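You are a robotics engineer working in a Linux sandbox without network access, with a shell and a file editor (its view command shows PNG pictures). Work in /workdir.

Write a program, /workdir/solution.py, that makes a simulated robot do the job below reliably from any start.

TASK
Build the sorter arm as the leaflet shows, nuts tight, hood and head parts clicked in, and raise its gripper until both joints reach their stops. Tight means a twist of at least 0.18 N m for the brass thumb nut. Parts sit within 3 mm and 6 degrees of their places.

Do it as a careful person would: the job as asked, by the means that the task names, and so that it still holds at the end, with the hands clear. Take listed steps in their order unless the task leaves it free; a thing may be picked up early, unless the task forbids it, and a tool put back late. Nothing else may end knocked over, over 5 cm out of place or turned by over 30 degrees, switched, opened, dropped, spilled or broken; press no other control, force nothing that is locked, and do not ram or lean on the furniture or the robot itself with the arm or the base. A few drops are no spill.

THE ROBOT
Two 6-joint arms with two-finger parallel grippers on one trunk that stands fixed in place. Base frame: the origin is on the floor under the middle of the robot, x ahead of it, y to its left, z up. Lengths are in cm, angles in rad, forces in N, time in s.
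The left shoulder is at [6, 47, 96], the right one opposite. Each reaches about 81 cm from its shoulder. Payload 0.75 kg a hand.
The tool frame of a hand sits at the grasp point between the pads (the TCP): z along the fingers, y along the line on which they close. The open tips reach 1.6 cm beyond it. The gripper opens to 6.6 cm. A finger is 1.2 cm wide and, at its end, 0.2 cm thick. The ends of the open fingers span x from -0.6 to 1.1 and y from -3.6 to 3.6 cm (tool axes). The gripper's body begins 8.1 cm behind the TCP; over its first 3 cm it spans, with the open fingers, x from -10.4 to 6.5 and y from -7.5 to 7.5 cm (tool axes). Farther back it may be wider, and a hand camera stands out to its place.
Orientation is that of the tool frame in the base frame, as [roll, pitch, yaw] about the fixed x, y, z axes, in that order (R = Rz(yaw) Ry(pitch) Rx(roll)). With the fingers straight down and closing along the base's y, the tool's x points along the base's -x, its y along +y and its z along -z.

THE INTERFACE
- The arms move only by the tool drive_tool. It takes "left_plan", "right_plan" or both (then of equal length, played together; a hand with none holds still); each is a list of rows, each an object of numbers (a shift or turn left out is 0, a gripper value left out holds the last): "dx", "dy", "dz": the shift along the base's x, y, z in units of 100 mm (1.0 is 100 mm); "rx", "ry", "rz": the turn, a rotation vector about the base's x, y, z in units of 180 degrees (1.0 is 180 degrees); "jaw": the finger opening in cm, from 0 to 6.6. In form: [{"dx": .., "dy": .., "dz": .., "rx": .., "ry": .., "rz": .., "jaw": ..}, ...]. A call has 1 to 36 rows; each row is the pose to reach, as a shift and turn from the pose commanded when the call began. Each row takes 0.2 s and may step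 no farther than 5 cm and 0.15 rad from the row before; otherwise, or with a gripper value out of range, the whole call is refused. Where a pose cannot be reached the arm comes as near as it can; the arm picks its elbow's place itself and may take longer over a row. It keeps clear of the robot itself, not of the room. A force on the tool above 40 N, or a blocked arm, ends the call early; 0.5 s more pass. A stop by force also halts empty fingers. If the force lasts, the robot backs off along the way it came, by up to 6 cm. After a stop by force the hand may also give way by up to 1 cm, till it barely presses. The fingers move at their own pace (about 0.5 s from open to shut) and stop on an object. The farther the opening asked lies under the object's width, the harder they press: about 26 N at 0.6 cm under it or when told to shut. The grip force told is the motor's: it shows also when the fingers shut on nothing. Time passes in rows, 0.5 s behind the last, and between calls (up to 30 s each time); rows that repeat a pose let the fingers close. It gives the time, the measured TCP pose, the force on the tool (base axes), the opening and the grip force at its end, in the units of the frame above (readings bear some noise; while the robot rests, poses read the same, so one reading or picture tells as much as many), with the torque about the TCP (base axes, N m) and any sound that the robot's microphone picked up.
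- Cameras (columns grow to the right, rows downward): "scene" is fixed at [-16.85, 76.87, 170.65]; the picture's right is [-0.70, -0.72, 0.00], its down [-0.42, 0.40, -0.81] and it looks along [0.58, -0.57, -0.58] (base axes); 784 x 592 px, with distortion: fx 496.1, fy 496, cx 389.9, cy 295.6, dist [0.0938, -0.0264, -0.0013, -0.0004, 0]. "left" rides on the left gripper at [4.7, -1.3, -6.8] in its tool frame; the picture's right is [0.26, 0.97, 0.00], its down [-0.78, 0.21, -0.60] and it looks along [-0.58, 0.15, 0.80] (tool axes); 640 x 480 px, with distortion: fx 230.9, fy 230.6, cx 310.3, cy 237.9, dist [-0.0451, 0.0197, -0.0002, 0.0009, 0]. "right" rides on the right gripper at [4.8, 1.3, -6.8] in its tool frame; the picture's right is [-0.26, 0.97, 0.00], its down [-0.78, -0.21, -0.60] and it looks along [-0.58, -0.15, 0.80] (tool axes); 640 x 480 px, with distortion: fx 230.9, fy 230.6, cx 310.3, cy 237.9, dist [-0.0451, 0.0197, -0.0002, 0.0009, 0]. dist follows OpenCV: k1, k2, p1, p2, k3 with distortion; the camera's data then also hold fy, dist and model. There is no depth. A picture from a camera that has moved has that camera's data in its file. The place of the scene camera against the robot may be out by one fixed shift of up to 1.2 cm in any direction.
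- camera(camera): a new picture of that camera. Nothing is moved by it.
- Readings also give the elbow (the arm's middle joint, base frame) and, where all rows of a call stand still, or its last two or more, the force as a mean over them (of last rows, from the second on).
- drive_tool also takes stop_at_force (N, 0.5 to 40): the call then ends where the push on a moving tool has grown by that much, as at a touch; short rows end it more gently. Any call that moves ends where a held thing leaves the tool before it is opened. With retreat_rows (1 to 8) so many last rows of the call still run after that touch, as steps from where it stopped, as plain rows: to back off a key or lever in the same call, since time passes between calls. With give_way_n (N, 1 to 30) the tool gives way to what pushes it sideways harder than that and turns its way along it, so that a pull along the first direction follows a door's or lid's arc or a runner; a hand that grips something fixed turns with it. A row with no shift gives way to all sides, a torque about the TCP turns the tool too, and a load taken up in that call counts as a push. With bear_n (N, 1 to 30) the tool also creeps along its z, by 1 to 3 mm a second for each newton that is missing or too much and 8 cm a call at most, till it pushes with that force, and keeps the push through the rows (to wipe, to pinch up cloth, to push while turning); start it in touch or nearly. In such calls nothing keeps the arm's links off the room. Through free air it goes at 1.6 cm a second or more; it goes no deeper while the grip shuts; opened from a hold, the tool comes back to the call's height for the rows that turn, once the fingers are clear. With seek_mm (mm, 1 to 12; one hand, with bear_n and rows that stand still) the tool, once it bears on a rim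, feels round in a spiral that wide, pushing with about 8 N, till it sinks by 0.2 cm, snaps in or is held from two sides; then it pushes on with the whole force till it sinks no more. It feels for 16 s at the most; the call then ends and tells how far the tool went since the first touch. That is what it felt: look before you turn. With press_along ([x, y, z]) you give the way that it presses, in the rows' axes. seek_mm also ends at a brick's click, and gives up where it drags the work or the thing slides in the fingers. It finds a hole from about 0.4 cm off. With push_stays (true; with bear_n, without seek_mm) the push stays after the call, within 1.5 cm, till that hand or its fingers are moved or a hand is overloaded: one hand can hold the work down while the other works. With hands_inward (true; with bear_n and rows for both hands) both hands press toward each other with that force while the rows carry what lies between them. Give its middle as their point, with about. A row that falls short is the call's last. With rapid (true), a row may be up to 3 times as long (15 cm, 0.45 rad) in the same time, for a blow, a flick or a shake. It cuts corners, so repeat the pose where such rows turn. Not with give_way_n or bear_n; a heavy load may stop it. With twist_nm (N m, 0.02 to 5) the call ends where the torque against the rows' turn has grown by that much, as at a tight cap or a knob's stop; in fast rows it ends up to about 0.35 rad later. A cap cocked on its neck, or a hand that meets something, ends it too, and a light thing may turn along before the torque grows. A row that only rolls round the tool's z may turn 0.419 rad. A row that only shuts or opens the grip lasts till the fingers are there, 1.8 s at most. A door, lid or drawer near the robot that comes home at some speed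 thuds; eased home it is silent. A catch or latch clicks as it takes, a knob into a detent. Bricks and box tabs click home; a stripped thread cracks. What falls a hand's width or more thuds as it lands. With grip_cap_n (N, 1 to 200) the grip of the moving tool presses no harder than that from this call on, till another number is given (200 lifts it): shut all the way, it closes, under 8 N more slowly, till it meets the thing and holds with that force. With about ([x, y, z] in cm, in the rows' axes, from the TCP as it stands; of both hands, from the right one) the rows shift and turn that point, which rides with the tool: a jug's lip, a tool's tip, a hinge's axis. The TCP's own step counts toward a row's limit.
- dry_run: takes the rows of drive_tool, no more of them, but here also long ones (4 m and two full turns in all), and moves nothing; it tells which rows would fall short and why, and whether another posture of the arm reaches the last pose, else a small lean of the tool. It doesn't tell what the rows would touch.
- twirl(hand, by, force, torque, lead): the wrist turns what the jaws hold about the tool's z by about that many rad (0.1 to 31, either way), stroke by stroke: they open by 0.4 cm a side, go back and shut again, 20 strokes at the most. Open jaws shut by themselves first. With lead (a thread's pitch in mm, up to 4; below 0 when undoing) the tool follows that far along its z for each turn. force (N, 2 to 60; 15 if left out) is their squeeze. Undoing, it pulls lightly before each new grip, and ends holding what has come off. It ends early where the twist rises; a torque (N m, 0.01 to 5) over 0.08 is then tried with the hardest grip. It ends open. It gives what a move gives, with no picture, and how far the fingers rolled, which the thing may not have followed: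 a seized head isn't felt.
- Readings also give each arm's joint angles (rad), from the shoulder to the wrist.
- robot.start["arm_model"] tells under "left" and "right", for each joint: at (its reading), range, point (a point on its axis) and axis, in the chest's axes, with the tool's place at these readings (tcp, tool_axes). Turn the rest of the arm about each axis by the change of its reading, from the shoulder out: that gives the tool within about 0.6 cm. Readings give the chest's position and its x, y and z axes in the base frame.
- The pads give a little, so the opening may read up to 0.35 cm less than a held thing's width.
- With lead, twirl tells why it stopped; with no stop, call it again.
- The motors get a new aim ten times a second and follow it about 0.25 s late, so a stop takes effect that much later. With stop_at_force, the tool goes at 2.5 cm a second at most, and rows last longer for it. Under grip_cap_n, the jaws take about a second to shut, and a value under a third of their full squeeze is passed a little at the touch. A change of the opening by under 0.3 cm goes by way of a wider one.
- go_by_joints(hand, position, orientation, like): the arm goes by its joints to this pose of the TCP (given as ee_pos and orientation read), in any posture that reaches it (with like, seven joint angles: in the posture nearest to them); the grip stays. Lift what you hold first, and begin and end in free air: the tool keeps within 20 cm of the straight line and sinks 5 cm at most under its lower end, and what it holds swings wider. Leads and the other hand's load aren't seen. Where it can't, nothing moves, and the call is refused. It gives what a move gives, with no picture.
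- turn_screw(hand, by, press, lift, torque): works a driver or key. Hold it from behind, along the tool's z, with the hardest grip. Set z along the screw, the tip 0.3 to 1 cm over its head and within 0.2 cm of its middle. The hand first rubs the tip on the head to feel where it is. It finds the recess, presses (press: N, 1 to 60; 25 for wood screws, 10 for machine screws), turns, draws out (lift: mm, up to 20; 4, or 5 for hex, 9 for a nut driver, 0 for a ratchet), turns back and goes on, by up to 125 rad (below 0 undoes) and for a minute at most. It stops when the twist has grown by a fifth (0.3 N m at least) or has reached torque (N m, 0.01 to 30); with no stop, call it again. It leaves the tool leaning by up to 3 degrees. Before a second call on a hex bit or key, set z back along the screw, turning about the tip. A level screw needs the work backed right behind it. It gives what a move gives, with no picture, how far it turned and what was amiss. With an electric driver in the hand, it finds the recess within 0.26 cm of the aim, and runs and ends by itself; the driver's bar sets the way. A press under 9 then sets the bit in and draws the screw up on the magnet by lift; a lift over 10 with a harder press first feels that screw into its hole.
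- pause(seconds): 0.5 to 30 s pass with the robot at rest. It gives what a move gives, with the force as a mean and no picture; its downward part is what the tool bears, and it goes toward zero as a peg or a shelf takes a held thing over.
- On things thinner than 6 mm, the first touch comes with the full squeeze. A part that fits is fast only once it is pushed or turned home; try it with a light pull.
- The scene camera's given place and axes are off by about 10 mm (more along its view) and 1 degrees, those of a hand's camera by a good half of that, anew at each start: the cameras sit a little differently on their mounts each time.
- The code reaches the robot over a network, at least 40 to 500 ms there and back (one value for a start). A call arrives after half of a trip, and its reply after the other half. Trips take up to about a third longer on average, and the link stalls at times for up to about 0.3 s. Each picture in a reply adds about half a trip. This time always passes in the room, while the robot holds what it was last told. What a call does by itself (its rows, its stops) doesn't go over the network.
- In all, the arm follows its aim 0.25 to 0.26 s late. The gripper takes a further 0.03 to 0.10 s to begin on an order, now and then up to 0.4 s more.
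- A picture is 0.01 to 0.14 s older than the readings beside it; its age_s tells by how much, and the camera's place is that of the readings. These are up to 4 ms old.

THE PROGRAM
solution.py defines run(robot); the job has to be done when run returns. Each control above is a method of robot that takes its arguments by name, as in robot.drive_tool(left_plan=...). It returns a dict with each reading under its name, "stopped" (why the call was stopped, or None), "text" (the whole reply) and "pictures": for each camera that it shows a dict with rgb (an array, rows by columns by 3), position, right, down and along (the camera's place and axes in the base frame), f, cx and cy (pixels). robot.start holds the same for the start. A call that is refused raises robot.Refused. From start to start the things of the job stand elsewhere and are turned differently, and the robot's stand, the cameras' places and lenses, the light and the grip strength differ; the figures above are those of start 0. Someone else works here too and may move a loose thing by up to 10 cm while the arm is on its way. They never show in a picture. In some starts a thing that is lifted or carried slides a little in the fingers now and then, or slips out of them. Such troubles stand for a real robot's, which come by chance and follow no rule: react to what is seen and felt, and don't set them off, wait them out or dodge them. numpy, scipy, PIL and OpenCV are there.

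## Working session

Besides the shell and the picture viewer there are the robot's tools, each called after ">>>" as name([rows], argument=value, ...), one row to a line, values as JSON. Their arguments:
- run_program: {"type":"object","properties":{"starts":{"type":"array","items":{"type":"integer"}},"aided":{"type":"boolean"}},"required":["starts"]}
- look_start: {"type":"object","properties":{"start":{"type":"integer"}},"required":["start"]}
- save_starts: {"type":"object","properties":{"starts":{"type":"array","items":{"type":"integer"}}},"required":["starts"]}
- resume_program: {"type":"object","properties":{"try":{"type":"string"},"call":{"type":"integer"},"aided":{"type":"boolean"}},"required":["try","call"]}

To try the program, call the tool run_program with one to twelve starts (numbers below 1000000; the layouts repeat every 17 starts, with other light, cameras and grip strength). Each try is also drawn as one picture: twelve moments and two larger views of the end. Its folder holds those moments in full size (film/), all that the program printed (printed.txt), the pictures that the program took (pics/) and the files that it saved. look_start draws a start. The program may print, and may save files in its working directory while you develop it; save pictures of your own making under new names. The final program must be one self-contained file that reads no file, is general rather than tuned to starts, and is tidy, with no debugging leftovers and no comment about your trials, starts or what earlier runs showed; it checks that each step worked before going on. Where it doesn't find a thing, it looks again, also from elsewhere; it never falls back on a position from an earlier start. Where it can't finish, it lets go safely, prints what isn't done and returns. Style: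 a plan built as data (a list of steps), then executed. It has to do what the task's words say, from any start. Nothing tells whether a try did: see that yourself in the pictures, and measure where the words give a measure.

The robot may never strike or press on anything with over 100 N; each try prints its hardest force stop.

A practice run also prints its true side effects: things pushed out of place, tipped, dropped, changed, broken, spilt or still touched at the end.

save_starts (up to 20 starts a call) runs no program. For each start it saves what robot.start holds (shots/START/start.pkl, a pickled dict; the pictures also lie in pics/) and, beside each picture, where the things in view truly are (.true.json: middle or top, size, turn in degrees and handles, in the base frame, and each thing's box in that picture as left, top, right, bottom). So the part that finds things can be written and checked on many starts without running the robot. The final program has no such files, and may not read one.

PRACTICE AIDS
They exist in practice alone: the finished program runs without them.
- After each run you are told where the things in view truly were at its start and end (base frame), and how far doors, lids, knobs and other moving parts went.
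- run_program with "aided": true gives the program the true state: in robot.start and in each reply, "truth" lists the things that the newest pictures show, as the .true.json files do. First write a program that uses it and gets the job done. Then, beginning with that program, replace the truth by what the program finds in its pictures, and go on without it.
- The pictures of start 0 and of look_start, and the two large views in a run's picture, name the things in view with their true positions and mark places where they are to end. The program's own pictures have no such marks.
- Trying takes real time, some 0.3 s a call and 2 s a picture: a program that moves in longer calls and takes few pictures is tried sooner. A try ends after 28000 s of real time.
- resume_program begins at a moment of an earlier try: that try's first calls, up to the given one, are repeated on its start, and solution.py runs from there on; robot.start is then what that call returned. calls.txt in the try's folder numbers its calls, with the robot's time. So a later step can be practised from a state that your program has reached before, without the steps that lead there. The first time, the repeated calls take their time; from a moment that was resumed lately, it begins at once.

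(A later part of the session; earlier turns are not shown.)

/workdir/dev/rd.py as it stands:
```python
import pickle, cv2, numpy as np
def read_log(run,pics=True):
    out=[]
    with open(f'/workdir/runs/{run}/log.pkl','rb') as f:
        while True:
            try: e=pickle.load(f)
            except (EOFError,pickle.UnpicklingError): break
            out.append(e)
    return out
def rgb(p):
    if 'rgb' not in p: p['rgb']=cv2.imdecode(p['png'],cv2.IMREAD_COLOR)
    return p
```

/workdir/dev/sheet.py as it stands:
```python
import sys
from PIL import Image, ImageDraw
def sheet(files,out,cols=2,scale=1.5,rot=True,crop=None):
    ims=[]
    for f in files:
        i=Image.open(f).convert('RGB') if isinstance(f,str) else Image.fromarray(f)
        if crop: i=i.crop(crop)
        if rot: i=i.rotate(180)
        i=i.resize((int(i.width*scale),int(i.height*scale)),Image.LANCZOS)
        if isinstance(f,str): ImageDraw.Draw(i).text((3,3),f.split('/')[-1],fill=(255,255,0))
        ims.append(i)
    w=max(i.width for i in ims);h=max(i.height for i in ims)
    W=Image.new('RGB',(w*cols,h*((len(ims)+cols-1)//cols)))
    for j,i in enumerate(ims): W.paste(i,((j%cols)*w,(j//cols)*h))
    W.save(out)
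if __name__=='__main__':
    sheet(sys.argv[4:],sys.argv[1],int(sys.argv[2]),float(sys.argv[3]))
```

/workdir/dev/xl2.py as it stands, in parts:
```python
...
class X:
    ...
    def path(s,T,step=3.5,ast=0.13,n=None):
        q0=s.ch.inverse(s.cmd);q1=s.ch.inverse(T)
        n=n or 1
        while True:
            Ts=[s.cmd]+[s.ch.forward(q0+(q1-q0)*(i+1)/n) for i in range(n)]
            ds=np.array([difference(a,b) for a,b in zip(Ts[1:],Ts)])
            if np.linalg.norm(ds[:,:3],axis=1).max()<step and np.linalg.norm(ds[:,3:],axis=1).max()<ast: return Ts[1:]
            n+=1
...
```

```bash
cd /workdir; f(){ grep -v " roll\|shut\|tight " runs/033_start$1/notes.txt | cut -c1-150 | awk -v a=$2 -v b=$3 '$1>=a && $1<=b'; }; f 322 790 1010; grep "stopped\|  ! " runs/033_start*/notes.txt | grep -v "heard=snap$\|twist" | cut -c1-200 | head -30
```

```text
792   touch 0.83 0.78 [0.2 -0.4 -0.5|0.4 -0.2 0.4] T[0.0 -0.4 0.0|t1 0.0] F6
796  done 0.84 [-0.8 -0.1 0.3|0.1 -0.1 0.1] T[-1.0 -0.4 0.0|t0 0.0]
796 MARK 13 step
796 hood right 180/30 4.55 
804  at 1.00 [-0.8 1.7 0.3|-0.0 0.1 -0.5]
807  held 0.97 [0.4 -0.0 0.2|-0.2 0.1 -0.1] -0.08
807 MARK 13 held
810   see 0.69 0.78 [6.2 0.1 38.6|-0.0 -0.8 0.1] T[6.0 0.3 39.2|t7 -0.0] F1
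813   see 0.71 0.77 [-0.6 0.1 30.6|-0.2 0.0 -0.2] T[-1.0 -0.6 31.2|t7 -0.0] F1
821   touch 0.74 0.81 [-0.9 0.2 -0.5|-0.1 0.2 -0.3] T[-1.0 -0.6 0.2|t7 -0.0] F9
825  done 0.81 [0.4 -0.1 1.1|0.0 0.0 -0.2] T[0.0 -0.4 2.0|t0 0.0]
825 MARK 14 step
825 press hood left 19.99
830    !  heard=snap
830   push 0.40 [-4.50 5.40 16.20] [0.2 -1.0 1.0|0.1 -0.3 -0.1]
831 MARK 15 step
831 wrist servo right -0/0 1.28 
836  turn 0.85 0.65 71.80 40.48 0.67
838  at 0.80 [-0.3 -1.0 -1.2|0.1 0.3 -0.3]
838  turn 0.80 0.64 71.03 42.98 0.81
841  held 0.71 [-0.2 -0.1 0.4|0.0 -0.2 0.2] -0.10
841 MARK 15 held
843   see 0.77 0.79 [0.4 1.0 25.1|0.1 -0.3 0.1] T[-0.8 1.2 26.0|t2 0.0] F1
845   see 0.80 0.75 [-0.6 -0.2 13.6|-0.1 0.0 -0.3] T[-0.8 -0.8 14.0|t1 0.0] F1
847   touch 0.76 0.79 [-1.0 0.6 4.9|-0.1 0.0 -0.1] T[-1.8 0.2 5.0|t1 0.0] F6
851   see 0.77 0.74 [0.1 0.5 13.1|-0.1 -0.2 -0.0] T[-0.2 0.5 13.0|t1 0.0] F1
854   touch 0.76 0.79 [-0.0 -0.3 0.5|-0.0 -0.1 -0.0] T[-0.8 -0.8 1.0|t1 0.0] F4
855   push 0.40 [0.10 0.30 9.80] [-0.0 0.0 -0.4|0.1 -0.1 0.1]
856   push 0.80 [-1.20 -2.70 15.60] [0.1 0.1 -0.5|0.2 -0.2 0.1]
857   push 1.20 [-2.30 -3.40 17.40] [0.1 0.5 -1.5|0.2 -0.3 0.1]
862   see 0.52 0.71 [0.1 -0.1 16.7|-0.2 -3.1 0.3] T[-1.6 -0.6 16.0|t5 0.0] F2
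866   see 0.58 0.77 [0.2 -0.4 10.6|0.0 -0.3 0.4] T[-0.6 -0.7 9.0|t3 0.0] F3
870   touch 0.81 0.88 [-0.2 0.1 0.0|0.1 1.0 -0.4] T[-0.8 0.2 0.0|t0 0.0] F10
871   push 0.40 [-4.80 -4.90 4.80] [0.4 0.6 0.5|0.6 -0.1 -0.1]
872   push 0.80 [-2.50 -2.00 10.80] [0.4 0.6 0.4|0.5 -0.2 -0.1]
873   push 1.20 [-4.70 -6.60 17.00] [0.6 1.1 -0.2|0.6 -0.4 0.1]
874   push 1.60 [-4.70 -7.90 20.00] [0.5 1.2 -1.0|0.8 -0.7 0.4]
875   push 2.00 [-8.90 -10.90 24.10] [0.7 1.3 -1.3|0.9 -0.8 0.4]
878   see 0.51 0.77 [3.0 -0.0 15.0|0.1 -3.2 0.2] T[1.0 -0.7 14.0|t6 0.0] F3
881   see 0.58 0.72 [0.7 -0.1 13.8|-0.1 -0.3 0.1] T[-0.0 -0.7 12.0|t5 0.0] F4
885   touch 0.81 0.96 [-0.1 0.2 0.1|0.4 1.1 -0.3] T[-0.8 0.2 0.0|t0 0.0] F12
886   push 0.40 [-3.70 -5.20 3.80] [0.6 0.3 0.4|0.3 -0.2 -0.2]
887   push 0.80 [-4.30 -7.00 10.60] [0.7 0.3 0.2|0.5 -0.3 -0.2]
888   push 1.20 [-4.20 -6.60 17.30] [0.8 0.4 0.1|0.5 -0.4 -0.2]
889   push 1.60 [-4.30 -8.40 19.90] [0.9 0.5 -0.0|0.8 -0.6 -0.2]
890   push 2.00 [-7.80 -11.50 25.40] [1.2 0.5 -0.3|0.9 -0.8 -0.2]
892    !  heard=pop
893   see 0.58 0.74 [0.6 0.3 15.2|0.7 -0.3 -0.3] T[-0.4 -0.9 14.0|t4 0.0] F2
896    !  heard=snap
898   touch 0.81 0.92 [-0.5 0.3 0.6|0.5 0.9 -0.3] T[-1.8 0.2 0.0|t2 0.0] F15
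899   push 0.40 [-5.20 -7.50 5.60] [0.6 0.7 0.8|0.4 -0.1 -0.1]
900   push 0.80 [-3.90 -5.70 13.40] [0.7 0.8 0.7|0.4 -0.1 -0.1]
901   push 1.20 [-3.70 -6.80 18.50] [0.8 0.8 0.7|0.5 -0.3 -0.2]
902   push 1.60 [-7.10 -10.20 21.50] [0.6 0.8 0.4|0.7 -0.4 -0.1]
903   push 2.00 [-7.50 -13.30 26.00] [0.7 0.9 0.2|0.8 -0.5 -0.1]
904   push 2.40 [-9.30 -15.70 30.50] [0.8 1.0 0.1|0.9 -0.5 -0.1]
908  done 0.76 [-0.1 -0.0 -0.0|0.1 0.2 -0.2] T[-0.8 0.2 0.0|t0 0.0]
908 MARK 16 step
908 press wrist servo right 0.04
912   push 0.40 [-3.70 -5.40 16.30] [0.5 0.8 5.2|0.3 -0.5 -0.1]
913   push 0.80 [-5.00 -7.30 19.70] [0.8 1.2 5.0|0.7 -0.6 -0.1]
914   push 1.20 [-5.30 -6.90 21.20] [0.8 1.2 5.0|0.9 -0.8 -0.1]
915   push 1.60 [-5.60 -11.30 26.50] [0.9 1.3 4.9|1.0 -0.9 -0.1]
916   push 2.00 [-7.70 -11.90 30.50] [1.4 1.7 4.6|1.2 -1.1 -0.1]
917 press hood left 19.94
922   push 0.40 [-3.90 4.30 12.80] [-0.1 0.1 1.4|-0.1 -0.5 -0.1]
923   push 0.80 [-4.90 7.90 19.30] [-0.0 0.1 1.2|-0.1 -0.6 -0.1]
924   push 1.20 [-6.70 11.30 22.90] [0.2 -0.4 1.2|-0.2 -0.8 -0.0]
925   push 1.60 [-8.70 12.50 26.20] [0.9 -1.3 1.1|-0.5 -1.0 0.1]
926    ! stopped in row 2 (left hand): the force on the tool passed its limit at 41 N (the readings are from after the stop); the commanded pose is no
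928 TROUBLE wrist servo clicked in the wrist servo does not click in
928 MARK 16 trouble
929 press wrist servo right 0.16
935   push 0.40 [-3.00 -4.50 17.00] [1.0 -0.5 5.0|0.3 -0.2 -0.1]
936   push 0.80 [-3.60 -5.20 18.70] [1.0 -0.5 4.9|0.5 -0.4 -0.1]
937   push 1.20 [-5.00 -8.00 21.80] [1.1 -0.5 4.9|0.7 -0.4 -0.1]
938   push 1.60 [-5.50 -7.60 26.10] [1.1 -0.6 4.8|1.0 -0.7 -0.1]
939   push 2.00 [-8.80 -12.20 31.10] [1.2 -0.5 4.6|1.2 -0.8 -0.0]
940 press hood right 19.91
946   push 0.40 [-2.00 -5.10 9.90] [0.9 0.8 2.4|0.2 -0.1 0.1]
947   push 0.80 [-4.90 -9.00 16.40] [0.9 0.9 2.1|0.2 -0.3 0.2]
948   push 1.20 [-5.40 -9.70 20.80] [1.4 2.3 2.1|0.5 -0.5 0.2]
949   push 1.60 [-5.90 -12.70 22.20] [1.9 3.1 2.1|0.7 -0.6 0.2]
950   push 2.00 [-6.10 -12.60 25.90] [2.3 3.8 1.9|1.0 -0.9 0.4]
951   push 2.40 [-7.10 -14.80 27.40] [2.8 5.0 1.8|1.2 -1.0 0.4]
952   push 2.80 [-7.50 -16.70 30.80] [3.5 5.4 1.9|1.5 -1.1 0.5]
953 TROUBLE wrist servo clicked in the wrist servo does not click in
953 MARK 16 trouble
954 wrist servo right 180/6 1.61 
959  turn 0.57 0.32 21.69 -10.43 0.65
962  at 0.50 [1.5 1.8 -0.9|0.1 -0.0 -0.4]
962  turn 0.50 0.26 16.00 -21.88 0.58
965  held 0.58 [-0.5 0.0 0.8|-0.9 -9.1 0.0] -0.11
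965 MARK 16 held
967 TROUBLE wrist servo clicked in the base is not where it was
967 MARK 16 trouble
968 MARK 16 held
970   see None 0.55 [0.3 1.3 22.9|0.7 -0.0 1.2] T[-0.8 3.2 22.0|t1 1.0] F2
973   see None 0.55 [-0.1 -0.5 13.6|-0.2 0.1 -0.9] T[-0.8 1.2 13.0|t1 0.0] F4
975   touch 0.73 0.62 [-4.3 1.2 7.4|0.4 1.0 -0.3] T[-4.8 1.2 7.0|t1 0.0] F8
980   see 0.68 0.73 [1.9 1.2 13.5|-0.0 -1.7 -0.6] T[0.2 1.1 13.0|t1 0.0] F1
983   see 0.64 0.71 [-0.9 0.4 14.5|0.0 0.1 -0.1] T[-1.8 0.2 14.0|t1 1.0] F2
985    !  heard=snap
987   touch 0.76 0.73 [-0.1 0.0 0.7|0.3 0.2 0.9] T[-0.8 0.2 0.0|t0 1.0] F13
991  done 0.73 [-0.0 0.0 0.7|0.0 0.0 0.1] T[-0.8 0.2 0.0|t0 1.0]
991 MARK 17 step
991 wrist camera right -0/0 0.19 
995  turn 1.00 0.90 62.65 44.80 0.70
999  at 1.00 [0.4 -1.0 -2.2|0.0 0.2 0.0]
1003  at 0.98 [0.7 1.0 0.7|0.1 0.1 0.2]
1003  turn 0.98 0.90 73.12 52.12 0.76
1006  held 0.98 [-0.6 0.0 0.4|0.0 -0.2 -0.2] -0.05
1006 MARK 17 held
1008   see 0.62 0.96 [2.0 -1.0 18.3|-0.4 -2.4 0.1] T[-0.9 -0.3 19.0|t3 0.0] F1
1010   see 0.62 0.98 [0.1 -0.5 13.0|-0.2 -0.1 0.2] T[-1.9 -0.3 14.0|t1 0.0] F0
runs/033_start219/notes.txt:125    ! stopped in row 6 (left hand): the held thing left the tool; the commanded pose is now the measured one
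runs/033_start219/notes.txt:373    ! stopped in row 5 (right hand): the held thing left the tool; the commanded pose is now the measured one
runs/033_start219/notes.txt:381    ! stopped in row 3 (right hand): the torque grew by the amount asked; the commanded pose is now the measured one
runs/033_start219/notes.txt:383    ! stopped in row 4 (right hand): the held thing left the tool; the commanded pose is now the measured one
runs/033_start306/notes.txt:362    ! stopped in row 4 (left hand): the held thing left the tool; the commanded pose is now the measured one
runs/033_start306/notes.txt:522    ! stopped in row 3 (left hand): the torque grew by the amount asked; the commanded pose is now the measured one
runs/033_start310/notes.txt:327    ! stopped in row 4 (left hand): the torque grew by the amount asked; the commanded pose is now the measured one
runs/033_start310/notes.txt:492    ! stopped in row 4 (left hand): the torque grew by the amount asked; the commanded pose is now the measured one
runs/033_start310/notes.txt:494    ! stopped in row 4 (left hand): the held thing left the tool; the commanded pose is now the measured one
runs/033_start311/notes.txt:560    ! stopped in row 3 (left hand): the torque grew by the amount asked; the commanded pose is now the measured one
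runs/033_start311/notes.txt:686    ! stopped in row 5 (left hand): the torque grew by the amount asked; the commanded pose is now the measured one
runs/033_start312/notes.txt:319    ! stopped in row 5 (left hand): the torque grew by the amount asked; the commanded pose is now the measured one
runs/033_start312/notes.txt:552    ! stopped in row 2 (left hand): the held thing left the tool; the commanded pose is now the measured one heard=thud
runs/033_start312/notes.txt:730    ! stopped in row 4 (left hand): the torque grew by the amount asked; the commanded pose is now the measured one
runs/033_start313/notes.txt:304    ! stopped in row 4 (left hand): the torque grew by the amount asked; the commanded pose is now the measured one
runs/033_start313/notes.txt:306    ! stopped in row 4 (left hand): the held thing left the tool; the commanded pose is now the measured one
runs/033_start313/notes.txt:520    ! stopped in row 4 (left hand): the torque grew by the amount asked; the commanded pose is now the measured one
runs/033_start316/notes.txt:318    ! stopped in row 4 (left hand): the torque grew by the amount asked; the commanded pose is now the measured one
runs/033_start316/notes.txt:395    ! stopped in row 4 (left hand): the torque grew by the amount asked; the commanded pose is now the measured one
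runs/033_start316/notes.txt:397    ! stopped in row 4 (left hand): the held thing left the tool; the commanded pose is now the measured one
runs/033_start316/notes.txt:439    ! stopped in row 4 (left hand): the torque grew by the amount asked; the commanded pose is now the measured one
runs/033_start316/notes.txt:591    ! stopped in row 4 (left hand): the torque grew by the amount asked; the commanded pose is now the measured one
runs/033_start319/notes.txt:439    ! stopped in row 5 (left hand): the torque grew by the amount asked; the commanded pose is now the measured one
runs/033_start319/notes.txt:441    ! stopped in row 4 (left hand): the held thing left the tool; the commanded pose is now the measured one
runs/033_start321/notes.txt:327    ! stopped in row 4 (right hand): the torque grew by the amount asked; the commanded pose is now the measured one
runs/033_start321/notes.txt:620    ! stopped in row 3 (right hand): the torque grew by the amount asked; the commanded pose is now the measured one
runs/033_start322/notes.txt:652    ! stopped in row 4 (left hand): the torque grew by the amount asked; the commanded pose is now the measured one
runs/033_start322/notes.txt:892    !  heard=pop
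runs/033_start322/notes.txt:926    ! stopped in row 2 (left hand): the force on the tool passed its limit at 41 N (the readings are from after the stop); the commanded pose is now the measured one
runs/033_start338/notes.txt:613    ! stopped in row 5 (right hand): the torque grew by the amount asked; the commanded pose is now the measured one
```

```bash
cd /workdir/dev; python - <<'E'
from lib import *
L=read_log('033_start322')
for e in L:
    if 850<=e['n']<=900:
        r=e['r']; T=[t for t in r.get('truth') or [] if t['name']=='wrist servo']
        print(e['n'],e['name'],r.get('t'),r.get('heard'),r.get('right_wrist_force'),r.get('right_finger_gap'),r.get('right_ee_pos'),[(t['centre'],t.get('tilt')) for t in T], r['text'] if e['name']=='camera' and e['n']==885 else '')
import collections
C=collections.Counter()
for p in glob.glob('/workdir/runs/03[13]_*'):
    for e in read_log(os.path.basename(p)):
        if 'heard' in e['r'] or 'heard' in e['r'].get('text',''): C[e['name'],str(e['r'].get('heard'))]+=1
print(C)
E
```

```text
850 drive_tool 1397.2 None [0.8, 0.7, 1.1] 3.5 [37.27, -4.79, 89.19] [([37.4, -4.4, 87.7], 1)] 
851 camera None None None None None [([37.4, -4.4, 87.7], 1)] 
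852 drive_tool 1398.8 None [0.5, 0.7, 1.7] 3.5 [37.29, -4.72, 88.18] [([37.4, -4.3, 86.7], 1)] 
853 drive_tool 1399.9 None [0.8, 1.4, 4.3] 3.5 [37.22, -4.72, 87.91] [([37.3, -4.3, 86.5], 1)] 
854 camera None None None None None [([37.3, -4.3, 86.5], 1)] 
855 drive_tool 1401.2 None [0.1, 0.3, 9.8] 3.5 [37.26, -4.75, 87.83] [([37.4, -4.3, 86.4], 0)] 
856 drive_tool 1402.3 None [-1.2, -2.7, 15.6] 3.5 [37.28, -4.74, 87.82] [([37.4, -4.3, 86.4], 0)] 
857 drive_tool 1403.3 None [-2.3, -3.4, 17.4] 3.5 [37.28, -4.71, 87.72] [([37.4, -4.3, 86.4], 0)] 
858 go_by_joints 1404.2 None [-0.4, -0.2, -3.2] 3.5 [37.25, -4.72, 87.74] [([37.4, -4.3, 86.4], 0)] 
859 drive_tool 1406.6 None [-3.3, -4.5, 1.9] 3.5 [37.27, -5.09, 89.08] [([37.4, -4.8, 87.7], 6)] 
860 drive_tool 1408.7 None [-1.3, -0.9, 3.0] 3.5 [37.27, -4.87, 89.1] [([37.4, -4.5, 87.8], 5)] 
861 drive_tool 1410.7 None [-2.0, -0.5, 2.5] 3.5 [37.24, -4.69, 89.36] [([37.4, -4.3, 88.0], 5)] 
862 camera None None None None None [([37.4, -4.3, 88.0], 5)] 
863 drive_tool 1413.3 None [-1.4, -0.8, 3.9] 3.5 [37.29, -4.73, 89.0] [([37.4, -4.3, 87.6], 4)] 
864 drive_tool 1415.4 None [0.7, 1.9, 3.1] 3.5 [37.31, -4.85, 88.66] [([37.4, -4.4, 87.2], 3)] 
865 drive_tool 1417.5 None [-0.9, -0.1, 2.9] 3.5 [37.31, -4.84, 88.73] [([37.4, -4.4, 87.3], 3)] 
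866 camera None None None None None [([37.4, -4.4, 87.3], 3)] 
867 drive_tool 1419.5 None [-3.6, -3.1, 4.1] 3.5 [37.3, -4.81, 88.33] [([37.4, -4.4, 86.9], 2)] 
868 drive_tool 1420.6 None [-1.7, -0.2, 3.8] 3.5 [37.3, -4.72, 87.99] [([37.4, -4.3, 86.6], 1)] 
869 drive_tool 1421.6 None [-2.2, -2.2, 10.5] 3.5 [37.32, -4.73, 87.8] [([37.4, -4.3, 86.4], 0)] 
870 camera None None None None None [([37.4, -4.3, 86.4], 0)] 
871 drive_tool 1423.2 None [-4.8, -4.9, 4.8] 3.5 [37.31, -4.73, 87.79] [([37.4, -4.3, 86.4], 0)] 
872 drive_tool 1424.4 None [-2.5, -2.0, 10.8] 3.5 [37.31, -4.73, 87.78] [([37.4, -4.3, 86.4], 0)] 
873 drive_tool 1425.4 None [-4.7, -6.6, 17.0] 3.5 [37.33, -4.69, 87.71] [([37.4, -4.3, 86.4], 0)] 
874 drive_tool 1426.5 None [-4.7, -7.9, 20.0] 3.38 [37.33, -4.68, 87.63] [([37.4, -4.3, 86.4], 0)] 
875 drive_tool 1427.5 None [-8.9, -10.9, 24.1] 3.37 [37.35, -4.67, 87.6] [([37.4, -4.3, 86.4], 0)] 
876 go_by_joints 1428.4 None [-1.6, -1.3, -0.1] 3.37 [37.31, -4.68, 87.62] [([37.4, -4.3, 86.4], 0)] 
877 drive_tool 1430.6 None [1.2, 1.1, 3.4] 3.39 [37.3, -4.96, 88.98] [([37.4, -4.6, 87.8], 6)] 
878 camera None None None None None [([37.4, -4.6, 87.8], 6)] 
879 drive_tool 1433.2 None [0.2, 0.0, 3.0] 3.39 [37.33, -4.92, 88.7] [([37.4, -4.6, 87.5], 5)] 
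880 drive_tool 1435.3 None [1.4, 0.2, 4.2] 3.39 [37.33, -4.82, 88.81] [([37.4, -4.5, 87.7], 5)] 
881 camera None None None None None [([37.4, -4.5, 87.6], 5)] 
882 drive_tool 1437.2 None [-3.6, -4.2, 3.8] 3.39 [37.33, -4.63, 88.29] [([37.4, -4.3, 87.1], 2)] 
883 drive_tool 1438.2 None [-1.3, -3.5, 3.9] 3.39 [37.36, -4.66, 87.84] [([37.4, -4.3, 86.7], 1)] 
884 drive_tool 1439.3 None [-1.6, -3.0, 12.3] 3.39 [37.36, -4.66, 87.57] [([37.4, -4.3, 86.4], 0)] 
885 camera None None None None None [([37.4, -4.3, 86.4], 0)] taken
886 drive_tool 1440.8 None [-3.7, -5.2, 3.8] 3.37 [37.34, -4.66, 87.57] [([37.4, -4.3, 86.4], 0)] 
887 drive_tool 1442.1 None [-4.3, -7.0, 10.6] 3.37 [37.35, -4.66, 87.55] [([37.4, -4.3, 86.4], 0)] 
888 drive_tool 1443.1 None [-4.2, -6.6, 17.3] 3.37 [37.36, -4.65, 87.54] [([37.4, -4.3, 86.4], 0)] 
889 drive_tool 1444.1 None [-4.3, -8.4, 19.9] 3.34 [37.37, -4.65, 87.52] [([37.4, -4.3, 86.4], 0)] 
890 drive_tool 1445.2 None [-7.8, -11.5, 25.4] 3.33 [37.4, -4.65, 87.49] [([37.4, -4.3, 86.4], 0)] 
891 go_by_joints 1446.0 None [-1.9, -2.9, -2.1] 3.32 [37.37, -4.67, 87.51] [([37.4, -4.3, 86.4], 0)] 
892 drive_tool 1448.1 pop [2.6, 1.3, 1.5] 3.32 [37.29, -4.85, 88.88] [([37.3, -4.5, 87.8], 4)] 
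893 camera None None None None None [([37.3, -4.5, 87.8], 4)] 
894 drive_tool 1450.1 None [-0.6, -1.0, 3.7] 3.32 [37.35, -4.65, 88.16] [([37.4, -4.3, 87.1], 3)] 
895 drive_tool 1451.2 None [0.0, -0.7, 3.2] 3.32 [37.37, -4.66, 87.74] [([37.4, -4.3, 86.6], 3)] 
896 drive_tool 1452.2 snap [-0.8, 0.1, 3.8] 3.32 [37.37, -4.59, 87.49] [([37.4, -4.2, 86.4], 3)] 
897 drive_tool 1453.2 None [-2.6, -4.2, 14.8] 3.32 [37.39, -4.58, 87.46] [([37.4, -4.2, 86.4], 2)] 
898 camera None None None None None [([37.4, -4.2, 86.4], 2)] 
899 drive_tool 1454.8 None [-5.2, -7.5, 5.6] 3.32 [37.37, -4.58, 87.47] [([37.4, -4.2, 86.4], 2)] 
900 drive_tool 1456.0 None [-3.9, -5.7, 13.4] 3.32 [37.38, -4.57, 87.46] [([37.4, -4.2, 86.4], 2)] 
Counter({('drive_tool', 'snap'): 78, ('drive_tool', 'pop'): 1, ('go_by_joints', 'pop'): 1, ('drive_tool', 'thud'): 1})
```

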